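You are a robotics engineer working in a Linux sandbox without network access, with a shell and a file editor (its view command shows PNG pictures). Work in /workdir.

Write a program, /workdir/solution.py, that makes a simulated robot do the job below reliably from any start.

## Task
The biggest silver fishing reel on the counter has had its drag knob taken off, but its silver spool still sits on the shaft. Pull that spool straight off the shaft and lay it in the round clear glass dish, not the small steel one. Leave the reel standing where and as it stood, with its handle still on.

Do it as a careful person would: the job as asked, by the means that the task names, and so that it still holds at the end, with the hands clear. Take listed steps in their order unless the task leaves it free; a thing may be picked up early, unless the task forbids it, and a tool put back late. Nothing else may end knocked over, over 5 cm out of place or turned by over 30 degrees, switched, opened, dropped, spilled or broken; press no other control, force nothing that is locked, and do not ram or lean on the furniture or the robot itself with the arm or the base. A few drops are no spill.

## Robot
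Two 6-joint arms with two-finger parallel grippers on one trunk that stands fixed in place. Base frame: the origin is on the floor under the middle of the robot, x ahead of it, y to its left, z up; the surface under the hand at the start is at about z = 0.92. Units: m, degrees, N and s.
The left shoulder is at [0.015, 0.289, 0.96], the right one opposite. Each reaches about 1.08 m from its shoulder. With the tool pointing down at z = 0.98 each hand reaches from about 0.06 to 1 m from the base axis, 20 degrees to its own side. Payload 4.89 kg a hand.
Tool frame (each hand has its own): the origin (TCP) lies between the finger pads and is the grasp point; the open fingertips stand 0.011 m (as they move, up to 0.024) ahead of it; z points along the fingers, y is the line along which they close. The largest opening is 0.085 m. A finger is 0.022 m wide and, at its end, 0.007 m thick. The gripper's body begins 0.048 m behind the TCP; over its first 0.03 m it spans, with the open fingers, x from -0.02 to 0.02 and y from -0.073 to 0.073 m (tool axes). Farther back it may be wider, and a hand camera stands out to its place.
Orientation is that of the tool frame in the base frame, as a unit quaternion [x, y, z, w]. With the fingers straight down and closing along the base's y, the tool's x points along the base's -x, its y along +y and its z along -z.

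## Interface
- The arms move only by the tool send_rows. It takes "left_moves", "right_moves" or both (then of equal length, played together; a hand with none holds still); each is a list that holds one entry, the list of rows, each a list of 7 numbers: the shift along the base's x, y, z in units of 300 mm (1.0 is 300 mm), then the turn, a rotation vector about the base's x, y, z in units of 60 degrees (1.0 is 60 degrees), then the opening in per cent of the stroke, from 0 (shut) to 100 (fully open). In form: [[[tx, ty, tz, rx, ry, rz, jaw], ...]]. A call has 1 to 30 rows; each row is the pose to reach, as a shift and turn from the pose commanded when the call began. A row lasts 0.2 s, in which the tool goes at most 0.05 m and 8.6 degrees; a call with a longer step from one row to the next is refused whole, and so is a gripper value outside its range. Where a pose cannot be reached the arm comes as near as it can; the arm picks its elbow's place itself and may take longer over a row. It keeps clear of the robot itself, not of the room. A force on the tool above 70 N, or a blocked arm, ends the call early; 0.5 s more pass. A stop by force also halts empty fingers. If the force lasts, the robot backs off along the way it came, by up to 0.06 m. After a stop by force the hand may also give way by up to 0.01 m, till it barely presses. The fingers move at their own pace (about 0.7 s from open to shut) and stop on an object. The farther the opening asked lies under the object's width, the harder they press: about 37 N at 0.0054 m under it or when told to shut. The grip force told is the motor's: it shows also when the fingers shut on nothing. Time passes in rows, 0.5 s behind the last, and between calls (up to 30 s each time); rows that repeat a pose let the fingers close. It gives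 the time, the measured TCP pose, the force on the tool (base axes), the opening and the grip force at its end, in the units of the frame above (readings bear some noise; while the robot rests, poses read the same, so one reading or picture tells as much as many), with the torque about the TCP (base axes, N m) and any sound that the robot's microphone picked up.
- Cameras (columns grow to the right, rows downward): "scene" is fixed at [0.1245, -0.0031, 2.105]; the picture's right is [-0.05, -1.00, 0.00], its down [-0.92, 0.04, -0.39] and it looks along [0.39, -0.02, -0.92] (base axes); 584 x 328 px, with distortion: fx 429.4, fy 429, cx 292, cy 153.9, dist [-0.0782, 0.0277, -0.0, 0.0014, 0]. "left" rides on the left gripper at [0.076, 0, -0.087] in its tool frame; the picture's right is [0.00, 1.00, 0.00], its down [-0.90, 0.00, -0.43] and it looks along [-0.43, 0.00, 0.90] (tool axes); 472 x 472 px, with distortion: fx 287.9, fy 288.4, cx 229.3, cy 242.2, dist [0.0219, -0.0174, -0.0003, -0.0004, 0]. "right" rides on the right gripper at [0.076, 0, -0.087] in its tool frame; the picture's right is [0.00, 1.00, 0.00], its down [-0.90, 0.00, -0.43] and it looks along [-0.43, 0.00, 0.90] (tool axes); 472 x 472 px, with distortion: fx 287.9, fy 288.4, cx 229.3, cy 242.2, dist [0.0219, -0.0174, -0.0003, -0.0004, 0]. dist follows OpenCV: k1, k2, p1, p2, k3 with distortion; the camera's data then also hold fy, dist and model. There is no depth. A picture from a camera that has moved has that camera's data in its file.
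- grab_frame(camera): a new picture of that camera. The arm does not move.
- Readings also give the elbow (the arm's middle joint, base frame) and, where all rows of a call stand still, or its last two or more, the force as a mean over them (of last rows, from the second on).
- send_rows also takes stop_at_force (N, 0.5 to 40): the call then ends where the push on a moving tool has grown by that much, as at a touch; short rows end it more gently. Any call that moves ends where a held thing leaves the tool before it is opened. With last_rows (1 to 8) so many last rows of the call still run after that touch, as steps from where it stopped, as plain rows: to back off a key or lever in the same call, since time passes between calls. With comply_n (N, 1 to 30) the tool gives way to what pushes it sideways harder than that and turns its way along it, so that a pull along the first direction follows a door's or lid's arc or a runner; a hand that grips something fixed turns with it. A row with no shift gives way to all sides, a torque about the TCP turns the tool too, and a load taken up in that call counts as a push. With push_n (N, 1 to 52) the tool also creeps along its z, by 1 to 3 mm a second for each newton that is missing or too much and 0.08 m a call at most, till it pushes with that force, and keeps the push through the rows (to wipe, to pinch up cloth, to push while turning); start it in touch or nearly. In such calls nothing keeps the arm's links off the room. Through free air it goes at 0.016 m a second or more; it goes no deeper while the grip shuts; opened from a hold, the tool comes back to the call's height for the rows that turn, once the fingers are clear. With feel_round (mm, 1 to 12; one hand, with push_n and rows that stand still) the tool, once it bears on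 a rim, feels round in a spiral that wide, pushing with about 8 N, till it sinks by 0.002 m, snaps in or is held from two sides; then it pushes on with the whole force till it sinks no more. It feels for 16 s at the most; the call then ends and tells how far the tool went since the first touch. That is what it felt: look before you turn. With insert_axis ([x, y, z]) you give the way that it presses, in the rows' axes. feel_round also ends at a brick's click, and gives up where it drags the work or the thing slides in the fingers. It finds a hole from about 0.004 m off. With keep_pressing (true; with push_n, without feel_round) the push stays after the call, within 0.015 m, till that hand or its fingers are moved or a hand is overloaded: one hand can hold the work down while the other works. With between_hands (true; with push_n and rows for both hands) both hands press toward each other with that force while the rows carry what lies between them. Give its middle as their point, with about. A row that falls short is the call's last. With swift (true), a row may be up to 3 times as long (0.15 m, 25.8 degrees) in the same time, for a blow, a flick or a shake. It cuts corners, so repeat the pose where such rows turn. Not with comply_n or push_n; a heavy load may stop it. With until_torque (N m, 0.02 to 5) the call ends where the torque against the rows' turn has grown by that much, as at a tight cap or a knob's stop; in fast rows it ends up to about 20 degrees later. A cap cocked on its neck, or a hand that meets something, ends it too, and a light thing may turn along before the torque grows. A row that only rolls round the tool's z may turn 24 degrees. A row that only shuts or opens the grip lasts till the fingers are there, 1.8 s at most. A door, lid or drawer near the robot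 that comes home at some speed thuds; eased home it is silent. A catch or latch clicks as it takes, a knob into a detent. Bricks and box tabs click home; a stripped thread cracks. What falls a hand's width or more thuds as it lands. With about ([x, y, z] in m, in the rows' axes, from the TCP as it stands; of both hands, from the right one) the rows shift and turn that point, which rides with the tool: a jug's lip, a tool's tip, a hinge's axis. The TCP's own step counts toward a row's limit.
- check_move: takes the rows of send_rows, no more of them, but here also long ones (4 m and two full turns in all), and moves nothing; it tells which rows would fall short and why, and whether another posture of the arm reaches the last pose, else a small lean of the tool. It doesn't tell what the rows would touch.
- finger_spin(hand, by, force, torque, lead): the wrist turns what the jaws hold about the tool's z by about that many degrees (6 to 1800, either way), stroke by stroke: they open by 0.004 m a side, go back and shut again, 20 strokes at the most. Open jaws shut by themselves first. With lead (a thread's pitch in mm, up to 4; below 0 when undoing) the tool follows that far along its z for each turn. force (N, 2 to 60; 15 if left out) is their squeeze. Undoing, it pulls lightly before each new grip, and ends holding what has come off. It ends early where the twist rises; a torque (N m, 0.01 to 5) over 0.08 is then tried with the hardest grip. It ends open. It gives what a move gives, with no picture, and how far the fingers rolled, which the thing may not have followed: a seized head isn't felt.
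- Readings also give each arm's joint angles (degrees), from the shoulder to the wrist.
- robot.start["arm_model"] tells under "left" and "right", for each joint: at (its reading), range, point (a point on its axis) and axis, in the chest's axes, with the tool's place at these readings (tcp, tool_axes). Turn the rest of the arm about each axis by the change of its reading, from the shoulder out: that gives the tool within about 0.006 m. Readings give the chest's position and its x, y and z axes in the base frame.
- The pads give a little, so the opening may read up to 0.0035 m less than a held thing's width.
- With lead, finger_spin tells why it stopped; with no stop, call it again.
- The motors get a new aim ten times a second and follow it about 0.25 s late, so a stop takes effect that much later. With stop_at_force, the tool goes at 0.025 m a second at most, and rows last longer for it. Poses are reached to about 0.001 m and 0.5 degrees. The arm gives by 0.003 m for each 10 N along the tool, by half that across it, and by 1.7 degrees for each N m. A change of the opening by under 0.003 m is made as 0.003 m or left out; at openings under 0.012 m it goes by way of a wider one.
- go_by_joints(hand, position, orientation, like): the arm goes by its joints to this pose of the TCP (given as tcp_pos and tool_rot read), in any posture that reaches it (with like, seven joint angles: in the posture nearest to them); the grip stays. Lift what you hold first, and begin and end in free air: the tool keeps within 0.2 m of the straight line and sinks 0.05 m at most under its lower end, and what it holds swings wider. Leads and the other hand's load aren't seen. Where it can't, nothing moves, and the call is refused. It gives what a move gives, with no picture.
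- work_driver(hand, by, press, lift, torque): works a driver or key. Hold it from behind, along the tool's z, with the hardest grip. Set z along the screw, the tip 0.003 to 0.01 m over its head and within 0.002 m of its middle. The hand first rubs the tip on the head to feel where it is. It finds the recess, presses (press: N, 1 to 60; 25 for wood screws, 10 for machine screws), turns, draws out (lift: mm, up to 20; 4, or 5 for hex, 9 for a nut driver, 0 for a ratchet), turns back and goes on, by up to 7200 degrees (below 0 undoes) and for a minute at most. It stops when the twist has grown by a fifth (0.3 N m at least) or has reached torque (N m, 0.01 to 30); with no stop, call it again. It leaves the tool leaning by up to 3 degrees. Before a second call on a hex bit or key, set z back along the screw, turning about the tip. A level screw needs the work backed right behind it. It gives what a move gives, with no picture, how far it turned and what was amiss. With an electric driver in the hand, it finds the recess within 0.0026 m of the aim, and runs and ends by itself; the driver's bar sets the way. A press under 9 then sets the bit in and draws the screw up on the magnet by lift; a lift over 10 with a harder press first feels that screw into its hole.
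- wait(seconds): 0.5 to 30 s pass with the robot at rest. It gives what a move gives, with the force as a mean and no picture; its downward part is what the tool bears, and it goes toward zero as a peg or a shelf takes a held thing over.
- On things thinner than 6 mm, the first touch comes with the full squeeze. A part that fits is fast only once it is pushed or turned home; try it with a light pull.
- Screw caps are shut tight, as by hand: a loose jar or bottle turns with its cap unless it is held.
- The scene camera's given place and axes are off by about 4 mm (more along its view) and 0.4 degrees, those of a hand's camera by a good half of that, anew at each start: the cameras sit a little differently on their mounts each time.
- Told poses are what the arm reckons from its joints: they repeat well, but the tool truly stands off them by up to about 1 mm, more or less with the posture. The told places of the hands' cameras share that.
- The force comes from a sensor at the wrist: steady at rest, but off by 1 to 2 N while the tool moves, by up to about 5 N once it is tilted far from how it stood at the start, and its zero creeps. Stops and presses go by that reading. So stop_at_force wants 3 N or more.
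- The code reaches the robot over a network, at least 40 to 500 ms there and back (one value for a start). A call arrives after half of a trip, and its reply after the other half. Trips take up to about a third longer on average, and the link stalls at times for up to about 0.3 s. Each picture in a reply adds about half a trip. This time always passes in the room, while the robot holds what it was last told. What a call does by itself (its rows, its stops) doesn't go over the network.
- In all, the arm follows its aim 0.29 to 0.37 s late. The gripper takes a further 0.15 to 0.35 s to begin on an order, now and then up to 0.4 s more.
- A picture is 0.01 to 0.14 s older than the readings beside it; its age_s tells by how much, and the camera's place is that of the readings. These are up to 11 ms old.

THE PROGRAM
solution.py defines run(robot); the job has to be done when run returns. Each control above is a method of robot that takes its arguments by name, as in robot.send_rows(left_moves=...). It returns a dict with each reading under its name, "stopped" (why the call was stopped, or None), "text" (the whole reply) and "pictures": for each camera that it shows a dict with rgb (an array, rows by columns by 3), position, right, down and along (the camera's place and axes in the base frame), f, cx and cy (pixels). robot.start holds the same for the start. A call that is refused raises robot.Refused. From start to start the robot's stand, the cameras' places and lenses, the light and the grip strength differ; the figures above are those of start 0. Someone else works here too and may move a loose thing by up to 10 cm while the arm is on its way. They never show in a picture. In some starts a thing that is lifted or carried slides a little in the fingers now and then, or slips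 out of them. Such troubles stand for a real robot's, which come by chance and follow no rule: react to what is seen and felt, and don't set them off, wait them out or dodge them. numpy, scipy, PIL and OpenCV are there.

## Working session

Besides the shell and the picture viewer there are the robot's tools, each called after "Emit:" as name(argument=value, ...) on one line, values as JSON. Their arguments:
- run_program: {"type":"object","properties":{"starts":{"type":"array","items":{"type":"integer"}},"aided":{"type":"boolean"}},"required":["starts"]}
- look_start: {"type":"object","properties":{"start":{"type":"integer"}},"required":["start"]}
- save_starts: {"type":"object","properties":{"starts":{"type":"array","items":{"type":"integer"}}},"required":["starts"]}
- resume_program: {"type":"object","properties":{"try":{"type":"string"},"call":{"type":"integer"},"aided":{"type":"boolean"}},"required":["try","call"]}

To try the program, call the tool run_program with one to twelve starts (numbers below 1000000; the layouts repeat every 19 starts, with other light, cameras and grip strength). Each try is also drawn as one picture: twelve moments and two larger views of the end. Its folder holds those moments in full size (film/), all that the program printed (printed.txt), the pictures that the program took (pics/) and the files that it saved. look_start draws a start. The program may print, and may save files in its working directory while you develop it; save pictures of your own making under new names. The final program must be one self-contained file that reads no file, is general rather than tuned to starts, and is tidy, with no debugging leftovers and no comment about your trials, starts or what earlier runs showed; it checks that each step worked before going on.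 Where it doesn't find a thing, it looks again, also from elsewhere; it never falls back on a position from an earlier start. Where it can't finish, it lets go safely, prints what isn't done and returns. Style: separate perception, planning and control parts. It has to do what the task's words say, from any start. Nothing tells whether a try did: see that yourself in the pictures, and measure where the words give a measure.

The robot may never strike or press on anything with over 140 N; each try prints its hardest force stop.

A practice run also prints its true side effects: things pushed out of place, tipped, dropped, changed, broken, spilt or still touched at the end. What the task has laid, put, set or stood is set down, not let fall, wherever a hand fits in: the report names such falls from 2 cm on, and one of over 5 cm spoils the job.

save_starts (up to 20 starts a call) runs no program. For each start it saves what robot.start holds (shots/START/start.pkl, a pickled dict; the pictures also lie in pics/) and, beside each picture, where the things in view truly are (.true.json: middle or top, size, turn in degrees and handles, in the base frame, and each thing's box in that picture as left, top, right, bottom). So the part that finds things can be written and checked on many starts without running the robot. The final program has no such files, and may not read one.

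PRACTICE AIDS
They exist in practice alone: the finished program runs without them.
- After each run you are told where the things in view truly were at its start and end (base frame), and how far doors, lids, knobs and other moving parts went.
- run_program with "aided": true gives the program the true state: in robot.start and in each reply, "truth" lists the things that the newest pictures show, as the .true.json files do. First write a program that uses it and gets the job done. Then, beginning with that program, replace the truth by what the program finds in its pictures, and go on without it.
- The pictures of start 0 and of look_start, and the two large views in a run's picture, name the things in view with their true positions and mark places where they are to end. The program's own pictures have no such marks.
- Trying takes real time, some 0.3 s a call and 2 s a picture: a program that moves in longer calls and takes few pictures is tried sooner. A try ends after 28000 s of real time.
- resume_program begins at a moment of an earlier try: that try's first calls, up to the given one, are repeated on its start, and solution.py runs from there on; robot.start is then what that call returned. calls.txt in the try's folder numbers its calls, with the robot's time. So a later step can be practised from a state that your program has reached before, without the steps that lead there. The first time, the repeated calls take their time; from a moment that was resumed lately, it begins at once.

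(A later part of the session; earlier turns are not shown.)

View /tmp/a.png

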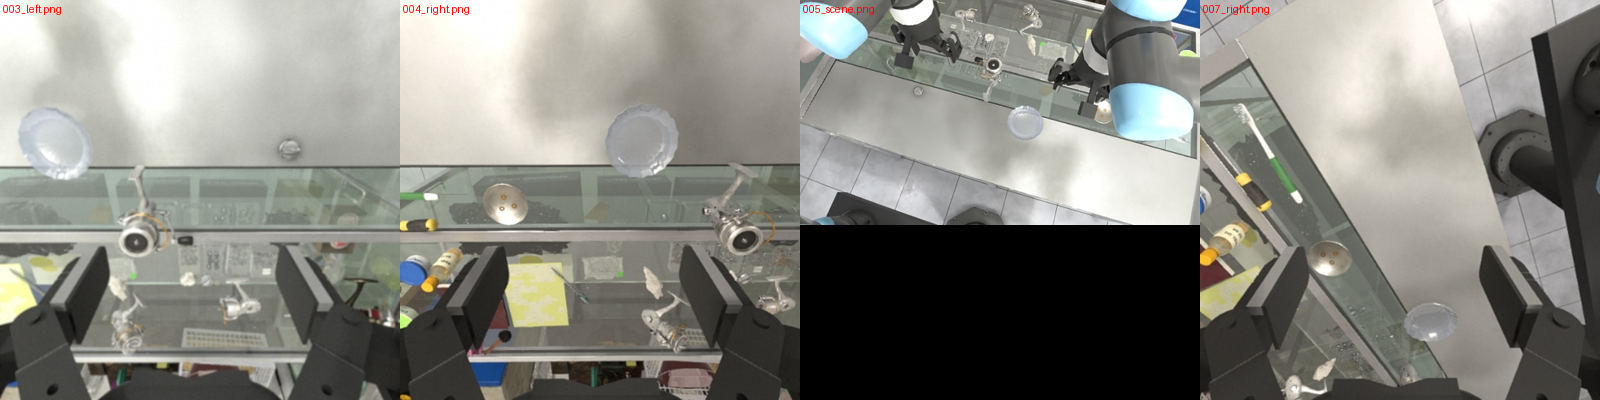

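```bash
cd /workdir && ls && cat src/1_head.py
```

```text
dev
pics
runs
shots
solution.py
src
start0
"""Pull the spool off the big fishing reel and lay it in the glass dish.

Perception finds things in the cameras' pictures, planning turns them into hand poses,
control moves the arms, and the job at the end ties the three together.
Lengths are in metres and angles in radians, in the robot's base frame.
"""
from dataclasses import dataclass
from functools import cached_property

import cv2
import numpy as np
from scipy.optimize import least_squares, minimize
from scipy.spatial.transform import Rotation

UP = np.array([0.0, 0.0, 1.0])
COUNTER_Z = 0.92
COUNTER_AREA = (0.30, 1.00, -0.70, 0.70)        # x from, x to, y from, y to

# The spool's outline, as (depth under its top face, radius): lip, waist and skirt.
SPOOL_PROFILE = np.array([(0.0, 0.026), (0.0015, 0.0276), (0.005, 0.0193), (0.0205, 0.0193),
                          (0.024, 0.029), (0.047, 0.0287)])
SPOOL_HEIGHT = 0.047
SPOOL_RADIUS = 0.029
# The dark hollow that the drag knob has left: (depth, radius) of its mouth and of its floor.
RECESS = np.array([(0.001, 0.0203), (0.0054, 0.0191)])
BAIL_RADIUS = 0.050
BAIL_DEPTH = 0.011                              # under the top face of the seated spool
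FOOT_REACH = 0.102                              # from the reel's shaft to its foot
DISH_RADIUS = 0.064
DISH_RIM_Z = COUNTER_Z + 0.020
DISH_FLOOR_Z = COUNTER_Z + 0.004
FULL_OPENING = 0.085


def unit(vector):
    return np.asarray(vector, float) / np.linalg.norm(vector)


def heading(angle):
    """The level unit vector at this angle from the base's x."""
    return np.stack([np.cos(angle), np.sin(angle), np.zeros_like(angle, float)], -1)


def bearing(vector):
    return np.arctan2(vector[1], vector[0])


def wrap(angle):
    return (angle + np.pi) % (2 * np.pi) - np.pi


def level_distance(a, b):
    return np.linalg.norm((np.asarray(a) - b)[..., :2], axis=-1)


def spokes(axis, count):
    """Evenly spread unit vectors at right angles to an axis."""
    first = unit(np.cross(axis, np.eye(3)[np.argmin(np.abs(axis))]))
    angles = np.arange(count)[:, None] * 2 * np.pi / count
    return np.cos(angles) * first + np.sin(angles) * np.cross(axis, first)


@dataclass
class Pose:
    """A hand's TCP and its tool axes (the matrix's columns)."""
    position: np.ndarray
    axes: np.ndarray

    def to_base(self, points):
        return self.position + np.asarray(points) @ self.axes.T

    def to_tool(self, points):
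        return (np.asarray(points) - self.position) @ self.axes

    def shifted(self, shift):
        return Pose(self.position + shift, self.axes)


@dataclass
class Spool:
    """The middle of the spool's top face, and the way that face looks."""
    top: np.ndarray
    axis: np.ndarray

    @property
    def middle(self):
        return self.top - self.axis * SPOOL_HEIGHT / 2

    def moved(self, source, target):
        """Where the spool ends when a hand carries it from one pose to another."""
        return Spool(target.to_base(source.to_tool(self.top)), target.axes @ source.axes.T @ self.axis)

    def outline(self, count=16):
        """Points round the spool's two ends."""
        rim = SPOOL_RADIUS * spokes(self.axis, count)
        return np.vstack([self.top + rim, self.top - self.axis * SPOOL_HEIGHT + rim])


@dataclass
class Reel:
    """Where the reel stands: the top of its shaft, and the bearings of its stem and bail."""
    top: np.ndarray
    stem: float
    bail: float


def fingertip_reach(opening):
    """How far the fingertips stand ahead of the TCP."""
    return 0.024 - 0.013 * (opening / FULL_OPENING) ** 2.5


def hand_boxes(opening):
    """The gripper as boxes (low corner, high corner) in the tool frame."""
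    inner, tip = opening / 2, fingertip_reach(opening)
    boxes = [((-0.018, -0.045, -0.078), (0.018, 0.045, -0.052))]
    for side in (-1, 1):
        for half_width, y_from, y_to, z_from, z_to in (
                (0.011, inner, inner + 0.008, tip - 0.038, tip),
                (0.014, inner, inner + 0.022, tip - 0.055, tip - 0.030),
                (0.018, min(inner, 0.03), min(inner + 0.036, 0.073), -0.078, tip - 0.048)):
            low, high = sorted((side * y_from, side * y_to))
            boxes.append(((-half_width, low, z_from), (half_width, high, z_to)))
    return np.array(boxes)


def box_points(box, count=2):
    """A grid of points through a box; with two a side, its corners."""
    return np.stack(np.meshgrid(*np.linspace(*box, count).T), -1).reshape(-1, 3)
```

```bash
cd /workdir && cat src/2_perception.py
```

```text
# ------------------------------------------------------------------------------ perception

class View:
    """One picture with its camera, and which of its pixels show the room."""

    def __init__(self, picture, hand=None, opening=FULL_OPENING):
        self.position = np.array(picture["position"], float)
        self.axes = np.column_stack([picture["right"], picture["down"], picture["along"]])
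        self.focal = np.array([picture["f"], picture.get("fy", picture["f"])], float)
        self.centre = np.array([picture["cx"], picture["cy"]], float)
        self.distortion = np.array(picture.get("dist", np.zeros(5)), float)
        self.colour = np.log(np.asarray(picture["rgb"], np.float32)[..., :3] + 16)
        self.grey = self.colour.mean(2)
        self.clear = np.ones(self.grey.shape, np.float32)
        if hand is not None:
            for box in hand_boxes(opening):
                self.hide(hand.to_base(box_points(box)))

    def hide(self, points):
        """Leave out the pixels that a convex thing with these corners covers."""
        local = (points - self.position) @ self.axes
        pixels = local[:, :2] / np.maximum(local[:, 2:], 0.004) * self.focal + self.centre
        hull = cv2.convexHull(np.round(pixels).astype(np.int32))
        cv2.fillConvexPoly(self.clear, hull, 0)
        cv2.polylines(self.clear, [hull], True, 0, 9)

    def project(self, points):
        """Pixels of points; those outside the field of view land far off the picture."""
        local = (points - self.position) @ self.axes
        depth = np.maximum(local[..., 2], 1e-3)
        x, y = local[..., 0] / depth, local[..., 1] / depth
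        r2 = np.minimum(x * x + y * y, 2.0)
        k1, k2, p1, p2, k3 = self.distortion
        radial = 1 + r2 * (k1 + r2 * (k2 + r2 * k3))
        bent = np.stack([x * radial + 2 * p1 * x * y + p2 * (r2 + 2 * x * x),
                         y * radial + 2 * p2 * x * y + p1 * (r2 + 2 * y * y)], -1)
        return np.where(r2[..., None] < 2.0, bent * self.focal + self.centre, -1000.0)

    def rays(self, pixels):
        """Rays through these pixels, in the camera's axes."""
        if not len(pixels):
            return np.empty((0, 3))
        matrix = np.vstack([np.column_stack([np.diag(self.focal), self.centre]), UP])
        flat = cv2.undistortPoints(pixels[:, None], matrix, self.distortion)[:, 0]
        return np.column_stack([flat, np.ones(len(flat))])

    @cached_property
    def edge_field(self):
        """Each pixel's edge direction as (cos, sin) of the doubled angle, weak edges near zero."""
        smooth = cv2.GaussianBlur(self.colour, (0, 0), 0.9)
        gy, gx = np.gradient(smooth, axis=(0, 1))
        xx, yy, xy = (gx * gx).mean(2), (gy * gy).mean(2), (gx * gy).mean(2)
        field = np.dstack([yy - xx, -2 * xy]) / (xx + yy + 0.025 ** 2)[..., None]
        return cv2.GaussianBlur(field * self.clear[..., None], (0, 0), 0.7)

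    def edge_match(self, points, tangents):
        """From -1 to 1 for each point: does the picture show an edge there, running that way?"""
        pixels = self.project(points)
        step = self.project(points + 0.001 * tangents) - pixels
        doubled = 2 * np.arctan2(step[..., 1], step[..., 0])
        field = self.read(self.edge_field, pixels)
        return field[..., 0] * np.cos(doubled) + field[..., 1] * np.sin(doubled)

    @staticmethod
    def read(image, pixels):
        """An image's values at these pixels, zero outside it."""
        grid = pixels.reshape(-1, pixels.shape[-2], 2).astype(np.float32)
        values = cv2.remap(image, grid, None, cv2.INTER_LINEAR)
        return values.reshape(pixels.shape[:-1] + image.shape[2:])


def level_grid(area, cell, z):
    xs = np.arange(area[0], area[1], cell)
    ys = np.arange(area[2], area[3], cell)
    return np.stack(np.meshgrid(xs, ys, [z], indexing="ij"), -1)[:, :, 0]


def area_round(point, reach):
    return point[0] - reach, point[0] + reach, point[1] - reach, point[1] + reach


def ring_kernel(inner, outer, cell, sector=0, sectors=1):
    """A kernel that averages a level grid over a ring, or over one sector of it."""
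    steps = np.arange(-int(outer / cell), int(outer / cell) + 1) * cell
    x, y = np.meshgrid(steps, steps, indexing="ij")
    ring = (np.hypot(x, y) >= inner) & (np.hypot(x, y) <= outer)
    ring &= np.floor(np.arctan2(y, x) / (2 * np.pi) * sectors) % sectors == sector
    return (ring / ring.sum()).astype(np.float32)


def average(image, kernel):
    return cv2.filter2D(image, -1, kernel, borderType=cv2.BORDER_CONSTANT)


def find_open_spool(views, area, heights):
    """The top of an upright spool with no drag knob: a dark disc in a bright ring.

    The size of the pattern is that of the big reel's spool, so smaller reels do not match.
    """
    cell = 0.002
    disc, ring = ring_kernel(0.005, 0.016, cell), ring_kernel(0.021, 0.0265, cell)
    best_score, best_top = 0.5, None
    for z in heights:
        grid = level_grid(area, cell, z)
        total, count = np.zeros(grid.shape[:2]), np.zeros(grid.shape[:2])
        for view in views:
            pixels = view.project(grid)
            grey = view.read(view.grey, pixels)
            seen = average(view.read(view.clear, pixels), ring) > 0.9
            dark, bright = average(grey, disc), average(grey, ring)
            spread = (average(grey ** 2, disc) - dark ** 2 + average(grey ** 2, ring) - bright ** 2) / 2
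            step = (bright - dark) / 2
            total += seen * step / np.sqrt(step ** 2 + np.maximum(spread, 0) + 0.2 ** 2)
            count += seen
        score = total / np.maximum(count, min(len(views), 1.25))
        if score.max() > best_score:
            best_score, best_top = score.max(), grid[np.unravel_index(score.argmax(), score.shape)]
    return None if best_top is None else Spool(best_top, UP)


def recess_edge(view, spool):
    """Rays, in the camera's axes, to where the dark floor of the spool's recess ends."""
    radii = np.arange(0.008, 0.0262, 0.0002)
    middle = spool.top - spool.axis * RECESS[:, 0].mean()
    pixels = view.project(middle + spokes(spool.axis, 48)[:, None] * radii[:, None])
    grey = np.exp(view.read(view.grey, pixels))
    dark, bright = np.median(grey[:, radii < 0.013]), np.median(grey[:, radii > 0.022])
    if bright < 1.35 * dark:
        return np.empty((0, 3))
    lit = (grey > dark + 0.13 * (bright - dark)) & (radii > 0.011)
    slope = np.gradient(cv2.GaussianBlur(grey, (0, 0), 1.5, sigmaY=0.1), axis=1)
    crest = (slope >= np.roll(slope, -1, 1)) & (np.cumsum(lit, 1) > 0)
    first = crest.argmax(1)
    rows = np.arange(len(first))
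    good = (radii[first] > 0.012) & (view.read(view.clear, pixels)[rows, first] > 0.99)
    return view.rays(pixels[rows, first][good])


def fit_recess(views, spool, tilt_doubt=0.01):
    """The spool's pose from the edge of its recess in close views of one hand camera.

    The camera's small error on its mount is solved for along with it.
    Gives None where the pictures, the last above all, do not agree on such an edge.
    """
    across = spokes(spool.axis, 4)[:2]
    doubt = np.array([0.05] * 3 + [tilt_doubt] * 2 + [0.0015] * 3 + [0.003] * 3)

    def posed(values):
        return Spool(spool.top + values[:3], unit(spool.axis + values[3:5] @ across))

    def misses(values, sights):
        """In pixels, how far each ray passes from the floor's edge or the mouth that hides it."""
        fitted, turn = posed(values), Rotation.from_rotvec(values[8:]).as_matrix()
        found = []
        for view, rays in sights:
            eye, rays = view.position + view.axes @ values[5:8], rays @ (view.axes @ turn).T
            outside = []
            for depth, radius in RECESS:
                middle = fitted.top - depth * fitted.axis
                ranges = (middle - eye) @ fitted.axis / (rays @ fitted.axis)
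                hits = eye + rays * ranges[:, None]
                outside.append((np.linalg.norm(hits - middle, axis=1) - radius) / ranges)
            found.append(np.maximum(*outside) * view.focal[0])
        return np.concatenate(found)

    def errors(values, sights):
        off = misses(values, sights)
        return np.concatenate([0.5 * off / np.sqrt(1 + np.abs(off)), values / doubt])

    values = np.zeros(len(doubt))
    for _ in range(3):
        sights = [(view, recess_edge(view, posed(values))) for view in views]
        sights = [(view, rays) for view, rays in sights if len(rays) >= 24]
        if len(sights) < min(2, len(views)) or sights[-1][0] is not views[-1]:
            return None
        values = least_squares(errors, values, x_scale=doubt, args=(sights,)).x
    DEBUG['miss'] = np.median(np.abs(misses(values, sights))), values, (errors(values, sights) ** 2).sum()
    worst = max(np.median(np.abs(misses(values, [sight]))) for sight in sights)
    return posed(values) if worst < 1.0 else None


def find_bail(views, spool):
    """The bearing, from the spool's axis, of the middle of the golden bail wire."""
    angles = np.radians(np.arange(0, 360, 3))
    radii = BAIL_RADIUS + np.arange(-0.006, 0.0061, 0.0005)
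    points = spool.top - BAIL_DEPTH * UP + heading(angles)[:, None] * radii[:, None]
    total, count = np.zeros(len(angles)), np.zeros(len(angles))
    for view in views:
        pixels = view.project(points)
        colour = view.read(view.colour, pixels)
        gold = colour[..., 0] - colour[..., 2]
        seen = view.read(view.clear, pixels).min(1) > 0.99
        total += seen * (gold.max(1) - np.median(gold, 1) > 0.25)
        count += seen
    wire = (total - 0.4 * count) / np.maximum(count, 1)
    arcs = np.abs(wrap(angles[:, None] - angles)) < np.radians(57)
    score = arcs @ wire / arcs.sum(1)
    if score.max() < 0.2:
        return None
    return bearing(heading(angles[score > score.max() - 0.03]).sum(0))


def find_stem(views, top):
    """The bearing, from the shaft, of the reel's stem and foot."""
    # Their edges, from end to end, as (out from the shaft, sideways, up from the shaft's top).
    lines = [((FOOT_REACH, -0.006, -0.021), (FOOT_REACH, 0.006, -0.021))]
    for side in (-1, 1):
        lines += [((0.056, side * 0.0055, -0.074), (0.072, side * 0.005, -0.068)),
                  ((0.072, side * 0.005, -0.068), (0.088, side * 0.0055, -0.061)),
                  ((FOOT_REACH, side * 0.008, -0.024), (FOOT_REACH, side * 0.008, -0.09))]
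    points = np.vstack([np.linspace(start, end, 8) for start, end in lines])
    tangents = np.repeat([unit(np.subtract(end, start)) for start, end in lines], 8, axis=0)
    angles = np.radians(np.arange(0, 360, 0.5))
    turns = Rotation.from_rotvec(angles[:, None] * UP).as_matrix().transpose(0, 2, 1)
    score = np.mean([view.edge_match(top + points @ turns, tangents @ turns).mean(1)
                     for view in views], axis=0)
    DEBUG['stem'] = score
    return angles[score.argmax()] if score.max() > 0.2 else None


def find_dish(views, area):
    """The middle of the glass dish's rim: a disc that is bluer than what lies round it."""
    cell, sectors = 0.002, 12
    grid = level_grid(area, cell, DISH_RIM_Z)
    total, count = (np.zeros((sectors,) + grid.shape[:2], np.float32) for _ in range(2))
    for view in views:
        pixels = view.project(grid)
        clear = view.read(view.clear, pixels)
        blue = view.read(view.colour[..., 2] - view.colour[..., 1], pixels)
        for sector in range(sectors):
            inside = ring_kernel(DISH_RADIUS - 0.011, DISH_RADIUS - 0.001, cell, sector, sectors)
            outside = ring_kernel(DISH_RADIUS + 0.001, DISH_RADIUS + 0.011, cell, sector, sectors)
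            seen = np.minimum(average(clear, inside), average(clear, outside)) > 0.98
            step = average(blue, inside) - average(blue, outside)
            total[sector] += seen * np.tanh(step / 0.05)
            count[sector] += seen
    rim = total / np.maximum(count, 1)
    shown = (count > 0).sum(0)
    score = np.sign(rim) * np.sqrt(np.abs(rim))
    score = score.sum(0) / np.maximum(shown, sectors / 2)
    DEBUG['dish'] = score, grid
    if score.max() < 0.55:
        return None
    return grid[np.unravel_index(score.argmax(), score.shape)]


def find_changes(before, after):
    """Spool-sized places on the counter that look different now, the most changed first."""
    cell = 0.003
    grid = level_grid(COUNTER_AREA, cell, COUNTER_Z + SPOOL_RADIUS)
    disc = ring_kernel(0, 0.026, cell)
    total, count = np.zeros(grid.shape[:2]), np.zeros(grid.shape[:2])
    for pair in zip(before, after):
        pixels = [view.project(grid) for view in pair]
        old, new = (view.read(cv2.GaussianBlur(view.colour, (0, 0), 1.0), at)
                    for view, at in zip(pair, pixels))
        clear = pair[0].read(pair[0].clear, pixels[0]) * pair[1].read(pair[1].clear, pixels[1])
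        if not (clear > 0.99).any():
            continue
        change = np.abs(new - old - np.median((new - old)[clear > 0.99], axis=0)).max(2)
        seen = average(clear, disc) > 0.7
        total += seen * average(np.clip(change / 0.1 - 0.5, 0, 1) * (clear > 0.99), disc)
        count += seen
    score = total / np.maximum(count, 1.3)
    DEBUG['change'] = score.copy(), grid
    places = []
    while score.max() > 0.2 and len(places) < 4:
        places.append(grid[np.unravel_index(score.argmax(), score.shape)])
        score[level_distance(grid, places[-1]) < 0.06] = 0
    return places


def spool_edges(spool, eye):
    """The edges of the spool that show from a viewpoint, as points and their tangents."""
    def solid(points):
        depth = (spool.top - points) @ spool.axis
        radius = np.linalg.norm(points - spool.top + depth[..., None] * spool.axis, axis=-1)
        return radius < np.interp(depth - 0.0003, *SPOOL_PROFILE.T, left=0, right=0) - 0.0005

    rays = spokes(spool.axis, 40)
    facing = unit(eye - spool.middle) @ spool.axis
    rings = [SPOOL_PROFILE[1], SPOOL_PROFILE[4], SPOOL_PROFILE[5] + (0.0005, 0)]
    if facing > 0.2:
        rings.append((0.0, RECESS[0, 1]))
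    points = [spool.top - depth * spool.axis + radius * rays for depth, radius in rings]
    tangents = [np.cross(spool.axis, rays)] * len(rings)
    if abs(facing) < 0.9:
        for side in np.outer((-1, 1), unit(np.cross(spool.axis, eye - spool.middle))):
            for start, end in (SPOOL_PROFILE[2:4], SPOOL_PROFILE[4:6]):
                depth, radius = np.linspace(start, end, 10)[1:-1].T
                points.append(spool.top - np.outer(depth, spool.axis) + np.outer(radius, side))
                tangents.append(np.tile(spool.axis, (len(depth), 1)))
    points, tangents = np.vstack(points), np.vstack(tangents)
    sight = (eye - points) / np.linalg.norm(eye - points, axis=1, keepdims=True)
    shown = ~solid(points + np.arange(0.002, 0.07, 0.002)[:, None, None] * sight).any(0)
    return points[shown], tangents[shown]


def spool_match(views, spool, shifts):
    """How well the pictures show the spool in this pose, for each of these shifts."""
    scores = []
    for view in views:
        points, tangents = spool_edges(spool, view.position)
        score = view.edge_match(points + shifts[:, None], tangents).mean(1)
        if unit(view.position - spool.top) @ spool.axis > 0.35:
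            rays = spokes(spool.axis, 12)
            lip, floor = (view.read(view.grey, view.project(ring + shifts[:, None])).mean(1)
                          for ring in (spool.top + 0.0235 * rays,
                                       spool.top - 0.003 * spool.axis + 0.011 * rays))
            score += 0.3 * (np.clip(lip - floor, 0, 0.6) - 0.4)
        scores.append(score)
    return np.mean(scores, axis=0)


def find_loose_spool(views, place, reach=0.033):
    """The spool near this place in close views, whichever way up it has come to rest."""
    ways = [(UP, SPOOL_HEIGHT / 2), (-UP, SPOOL_HEIGHT / 2)]
    ways += [(heading(angle), SPOOL_RADIUS) for angle in np.radians(np.arange(0, 360, 12))]
    shifts = level_grid(area_round((0, 0), reach), 0.0025, 0).reshape(-1, 3)
    guesses = []
    for axis, height in ways:
        middle = np.array([*place[:2], COUNTER_Z + 0.002 + height])
        score = spool_match(views, Spool(middle + axis * SPOOL_HEIGHT / 2, axis), shifts)
        guesses.append((score.max(), middle + shifts[score.argmax()], axis))

    def refine(middle, axis):
        def posed(values):
            turned = unit(axis + 0.05 * values[3:] @ spokes(axis, 4)[:2])
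            return Spool(middle + 0.002 * values[:3] + turned * SPOOL_HEIGHT / 2, turned)

        found = minimize(lambda values: -spool_match(views, posed(values), np.zeros((1, 3)))[0],
                         np.zeros(5), method="Nelder-Mead",
                         options={"initial_simplex": np.eye(6, 5, -1), "maxfev": 150})
        return -found.fun, posed(found.x)

    guesses.sort(key=lambda guess: -guess[0])
    fits = [refine(middle, axis) for _, middle, axis in guesses[:5]]
    score, spool = max(fits, key=lambda fit: fit[0])
    DEBUG['loose'] = fits
    return spool if score > 0.3 else None

DEBUG = {}
```

```bash
cd /workdir && cat src/3_planning.py src/4_control.py; cat dev/build.sh; ls dev; cat dev/ev.py; cat dev/mont.py
```

```text
# -------------------------------------------------------------------------------- planning

HAND_DOWN = np.diag([-1.0, 1.0, -1.0])          # fingers down, camera toward the robot
SIDES = {"left": 1, "right": -1}
GRIP_DEPTH = 0.017                              # of the TCP under the spool's upper end
CARRY_CLEARANCE = 0.022


def turn(axis, angle):
    return Rotation.from_rotvec(unit(axis) * angle).as_matrix()


def tool_axes(approach, closing):
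    return np.column_stack([np.cross(closing, approach), closing, approach])


def twist_from_home(axes):
    return Rotation.from_matrix(axes @ HAND_DOWN.T).as_rotvec()


def straight_path(start, goal, step):
    """Poses from start (left out) to goal; the wrist turns by way of the middle of its range."""
    first, last = twist_from_home(start.axes), twist_from_home(goal.axes)
    count = max(np.linalg.norm(goal.position - start.position) / step,
                np.linalg.norm(last - first) / np.radians(7), 1)
    return [Pose(start.position + part * (goal.position - start.position),
                 Rotation.from_rotvec(first + part * (last - first)).as_matrix() @ HAND_DOWN)
            for part in np.linspace(0, 1, int(np.ceil(count)) + 1)[1:]]


def lookout_pose(side, shift=(0, 0)):
    """High over the counter; the two hands' cameras together cover the space in front."""
    return Pose(np.array([0.59 + shift[0], SIDES[side] * (0.17 + shift[1]), 1.30]), HAND_DOWN)


def parking_pose(side):
    """Out of the other arm's way, with the camera facing the middle of the counter."""
    return Pose(np.array([0.50, SIDES[side] * 0.52, 1.27]),
                turn(UP, -SIDES[side] * np.radians(65)) @ HAND_DOWN)


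def from_shoulder(side, point):
    return (point - np.array([0.06, SIDES[side] * 0.42, 0])) * (1, 1, 0)


def viewing_poses(side, target, lowest, swing=0.0):
    """Two close looks at a point, turned and tilted opposite ways, the TCP above a height.

    Far from the shoulder the hand leans outward, which shortens the reach.
    """
    outward = from_shoulder(side, target)
    lean = np.clip((np.linalg.norm(outward) - 0.72) * 4, 0, 0.6)
    poses = []
    for sign in (-1, 1):
        axes = turn(UP, swing + sign * np.radians(45)) @ HAND_DOWN
        axes = turn(np.cross(outward, UP), lean) @ turn(axes[:, 0], sign * np.radians(20)) @ axes
        distance = max(0.075, (lowest - target[2]) / -axes[2, 2])
        poses.append(Pose(target - distance * axes[:, 2], axes))
    return poses


def hand_points(opening):
    """Points through the whole hand, with its wrist and camera, in the tool frame."""
    wrist = ((-0.052, -0.045, -0.20), (0.04, 0.045, -0.078))
    camera = ((0.04, -0.022, -0.125), (0.10, 0.022, -0.072))
    return np.vstack([box_points(box, 4) for box in (*hand_boxes(opening), wrist, camera)])


def reel_obstacles(reel):
    """The reel as upright blocks with round ends: (one end, other end, radius, top height)."""
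    def out(angle, distance):
        return reel.top + heading(angle) * distance

    top = reel.top[2]
    wire = [out(reel.bail + angle, 0.047) for angle in np.radians([-90, -60, -30, 0, 30, 60, 85])]
    crank = reel.stem - np.pi / 2
    return [(reel.top, reel.top, 0.006, top),
            (reel.top, reel.top, 0.030, top - 0.025),
            *[(start, end, 0.009, top - 0.002) for start, end in zip(wire, wire[1:])],
            (reel.top, out(reel.stem, FOOT_REACH), 0.008, top - 0.05),
            (out(reel.stem, FOOT_REACH), out(reel.stem, FOOT_REACH), 0.010, top - 0.02),
            (reel.top, out(crank, 0.05), 0.012, top - 0.07),
            (out(crank, 0.05), out(crank - 0.52, 0.105), 0.018, top - 0.07)]


def dish_obstacles(dish):
    rim = dish + (DISH_RADIUS - 0.005) * spokes(UP, 12)
    return [(start, end, 0.008, DISH_RIM_Z) for start, end in zip(rim, np.roll(rim, 1, axis=0))]


def gaps(points, obstacles):
    """For each obstacle and point: how far the point is beside it, and how far above it."""
    beside, above = [], []
    for start, end, radius, top in obstacles:
        run = (end - start)[:2]
        part = np.clip((points - start)[:, :2] @ run / max(run @ run, 1e-9), 0, 1)
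        beside.append(level_distance(points, start + part[:, None] * (end - start)) - radius)
        above.append(points[:, 2] - top)
    return np.array(beside), np.array(above)


def room(points, obstacles):
    """The least gap to the obstacles of points that come straight down to where they are."""
    return np.maximum(*gaps(points, obstacles)).min()


def is_end_up(spool):
    return abs(spool.axis[2]) > 0.7


def is_on_shaft(spool, reel):
    return (level_distance(spool.middle, reel.top) < 0.02 and spool.axis[2] > 0.7
            and spool.top[2] > reel.top[2] - 0.015)


def is_in_dish(spool, dish):
    return (level_distance(spool.middle, dish) < DISH_RADIUS - SPOOL_RADIUS
            and spool.middle[2] < DISH_RIM_Z + SPOOL_RADIUS - 0.004)


@dataclass
class Grasp:
    """A way to hold the spool: the hand's pose, and how wide it opens on its way down."""
    pose: Pose
    opening: float


def grasps(spool, reel, dish):
    """Ways to take the spool across its skirt, the best first."""
    if is_end_up(spool):
        approach = -spool.axis * np.sign(spool.axis[2])
        centre = spool.middle - approach * (SPOOL_HEIGHT / 2 - GRIP_DEPTH)
        angles = reel.bail + np.radians(np.arange(0, 360, 15))
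    else:
        approach = unit(np.cross(spool.axis, np.cross(spool.axis, UP)))
        centre = spool.top - 0.031 * spool.axis - 0.003 * approach
        angles = bearing(spool.axis) + np.radians([-90, 90])
    seated = is_on_shaft(spool, reel)
    obstacles = reel_obstacles(reel) + dish_obstacles(dish)
    ranked = []
    for angle in angles:
        closing = unit(heading(angle) - approach * (heading(angle) @ approach))
        for lean in np.radians([0, -15, 15, -30, 30]):
            axes = turn(closing, lean) @ tool_axes(approach, closing)
            cost = 0.2 * np.linalg.norm(twist_from_home(axes)) + 2 * abs(lean)
            if seated:
                # One finger goes between spool and bail, where the wire stands farthest off.
                off_middle = abs(np.sin(angle - reel.bail))
                if off_middle < 0.3:
                    pose = Pose(centre - 0.0005 * heading(reel.bail), axes)
                    ranked.append((cost + off_middle, Grasp(pose, 0.0645)))
                continue
            for opening, higher in ((0.078, 0), (0.068, 0), (0.074, 0.011)):
                pose = Pose(centre + higher * UP, axes)
                gap = room(pose.to_base(hand_points(opening)), obstacles)
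                if gap > 0.001:
                    price = 30 * (0.078 - opening) + 50 * higher + 80 * max(0, 0.015 - gap)
                    ranked.append((cost + price, Grasp(pose, opening)))
    return [grasp for _, grasp in sorted(ranked, key=lambda pair: pair[0])]


def placements(hand, spool, reel, dish):
    """Hand poses that rest the held spool level in the middle of the dish, the best first."""
    rest = UP * np.sign(spool.axis[2]) if is_end_up(spool) else heading(bearing(spool.axis))
    level = Rotation.align_vectors([rest], [spool.axis])[0].as_matrix() @ hand.axes
    ranked = []
    for angle in np.radians(np.arange(-180, 180, 15)):
        pose = Pose(hand.position, turn(UP, angle) @ level)
        laid = spool.moved(hand, pose)
        pose = pose.shifted([*(dish - laid.middle)[:2], DISH_FLOOR_Z - laid.outline()[:, 2].min()])
        gap = room(pose.to_base(hand_points(0.07)), reel_obstacles(reel))
        if gap > 0.003:
            cost = abs(angle) + 0.5 * np.linalg.norm(twist_from_home(pose.axes))
            ranked.append((cost + 150 * max(0, 0.02 - gap), pose))
    return [pose for _, pose in sorted(ranked, key=lambda pair: pair[0])]


def carry_path(hand, spool, placement, reel):
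    """A low way from the hand's pose to just over a placement that stays clear of the reel."""
    goal = placement.shifted((DISH_RIM_Z - DISH_FLOOR_Z + CARRY_CLEARANCE) * UP)
    path = [hand]
    if level_distance(spool.middle, reel.top) < 0.02:
        # Leave the reel on its open side, opposite the bail.
        path += straight_path(hand, hand.shifted(-0.05 * heading(reel.bail)), 0.0125)
    path += straight_path(path[-1], goal, 0.0125)
    points = np.vstack([hand_points(2 * SPOOL_RADIUS), hand.to_tool(spool.outline())])
    heights = []
    for pose in path:
        beside, above = gaps(pose.to_base(points), reel_obstacles(reel))
        lacking = np.where(beside < 0.015, CARRY_CLEARANCE - above, -1).max()
        lowest = pose.to_base(points)[:, 2].min()
        heights.append(pose.position[2] + max(lacking, DISH_RIM_Z + CARRY_CLEARANCE - lowest))
    steps = np.abs(np.arange(len(path))[:, None] - np.arange(len(path)))
    heights[0] = max(heights[0], hand.position[2])
    heights = (np.array(heights) - 0.02 * np.maximum(steps - 1, 0)).max(1)
    return [Pose(np.array([*pose.position[:2], z]), pose.axes) for pose, z in zip(path, heights)]


# --------------------------------------------------------------------------------- control

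ROW_SHIFT, ROW_TURN = 0.3, np.radians(60)       # the units of a row
ROWS_PER_CALL = 24
TOUCH_FORCE = 3.5


class Arm:
    """One arm with its gripper and camera."""

    def __init__(self, robot, side):
        self.robot, self.side = robot, side
        self.readings = robot.start
        self.aim = self.pose
        self.jaw = min(self.opening, FULL_OPENING)

    @property
    def pose(self):
        return Pose(np.array(self.readings[self.side + "_tcp_pos"], float),
                    Rotation.from_quat(self.readings[self.side + "_tool_rot"]).as_matrix())

    @property
    def opening(self):
        return self.readings[self.side + "_opening"]

    def rows(self, poses):
        return {self.side + "_moves": [[
            [*map(float, (pose.position - self.aim.position) / ROW_SHIFT),
             *map(float, Rotation.from_matrix(pose.axes @ self.aim.axes.T).as_rotvec() / ROW_TURN),
             float(100 * self.jaw / FULL_OPENING)] for pose in poses]]}

    def follow(self, poses, **options):
        """Go through these poses, one a row. True when the hand got to the last unhindered."""
        for first in range(0, len(poses), ROWS_PER_CALL):
            part = poses[first:first + ROWS_PER_CALL]
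            self.readings = self.robot.send_rows(**self.rows(part), **options)
            off = Rotation.from_matrix(self.pose.axes @ part[-1].axes.T).magnitude()
            if (self.readings["stopped"] or off > np.radians(2)
                    or np.linalg.norm(self.pose.position - part[-1].position) > 0.003):
                self.aim = self.pose
                return False
            self.aim = part[-1]
        return True

    def move(self, goal, step=0.04, **options):
        return self.follow(straight_path(self.aim, goal, step) + [goal], **options)

    def rise_to(self, height, step=0.02):
        """Go straight up to at least this height."""
        lacking = height - self.aim.position[2]
        return lacking < 0.001 or self.move(self.aim.shifted(lacking * UP), step)

    def lower_to_touch(self, depth):
        """Go straight down, at most this far. True when something was touched."""
        self.move(self.aim.shifted(-depth * UP), 0.003, stop_at_force=TOUCH_FORCE)
        return bool(self.readings["stopped"])

    def can_reach(self, *poses):
        path = [self.aim]
        for pose in poses:
            path += straight_path(path[-1], pose, 0.1)[::-1][::4][::-1]
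        reply = self.robot.check_move(**self.rows(path[1:]))
        print('CHECK', {k: v for k, v in reply.items() if k not in ('pictures', 'truth')})
        return True

    def set_jaw(self, opening):
        self.jaw = opening
        self.follow([self.aim] * 3)

    def wait(self, seconds):
        self.readings = self.robot.wait(seconds=seconds)

    def load(self):
        """The downward force on the tool, as a mean over a short rest."""
        self.wait(0.6)
        return -self.readings[self.side + "_ft_force"][2]

    def holds_spool(self):
        return self.jaw == 0 and SPOOL_HEIGHT - 0.006 < self.opening < 2 * SPOOL_RADIUS + 0.008

    def look(self):
        picture = self.robot.grab_frame(camera=self.side)["pictures"][self.side]
        return View(picture, self.pose, self.opening)

#!/bin/bash
cd /workdir; cat src/[1-5]_*.py > solution.py
for h in "$@"; do cat dev/$h >> solution.py; done
python3 -c "import ast;ast.parse(open('solution.py').read())"
aided1.py
build.sh
ev.py
geo.py
h0.py
lib.py
mont.py
t1.py
t2.py
t3.py
t4.py
import sys,glob,pickle,time,types
import numpy as np
np.set_printoptions(precision=4,suppress=True,linewidth=160)
src=''.join(open(f).read() for f in sorted(glob.glob('/workdir/src/[1-3]_*.py')))
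exec(src,globals())
CA=unit([-0.43,0,0.90]); RT=np.column_stack([[0,1,0],np.cross(CA,[0,1,0]),CA])
def mk(pic,cam,op=0.085):
    if cam=='scene': return View(pic)
    R=np.column_stack([pic['right'],pic['down'],pic['along']])@RT.T
    return View(pic,Pose(np.array(pic['position'])-R@[0.076,0,-0.087],R),op)
def logs(pat='/workdir/runs/00[45]_*'):
    for d in sorted(glob.glob(pat)):
        yield d.split('/')[-1],pickle.load(open(d+'/log.pkl','rb'))
def tr(log,name):
    for e in log:
        if name in e[3]: return np.array(e[3][name]['centre'])
import sys,glob
from PIL import Image,ImageDraw
d=sys.argv[1]; pat=sys.argv[2] if len(sys.argv)>2 else '*'; w=int(sys.argv[3]) if len(sys.argv)>3 else 400
cols=int(sys.argv[4]) if len(sys.argv)>4 else 4
fs=[f for f in sorted(glob.glob(f'{d}/pics/{pat}.png')) if '/000_' not in f]
im=Image.new('RGB',(w*cols,w*((len(fs)+cols-1)//cols)))
for i,f in enumerate(fs):
    a=Image.open(f).convert('RGB'); a.thumbnail((w,w)); ImageDraw.Draw(a).text((3,3),f.split('/')[-1],fill=(255,0,0)); im.paste(a,(w*(i%cols),w*(i//cols)))
im.save('/tmp/a.png')
```

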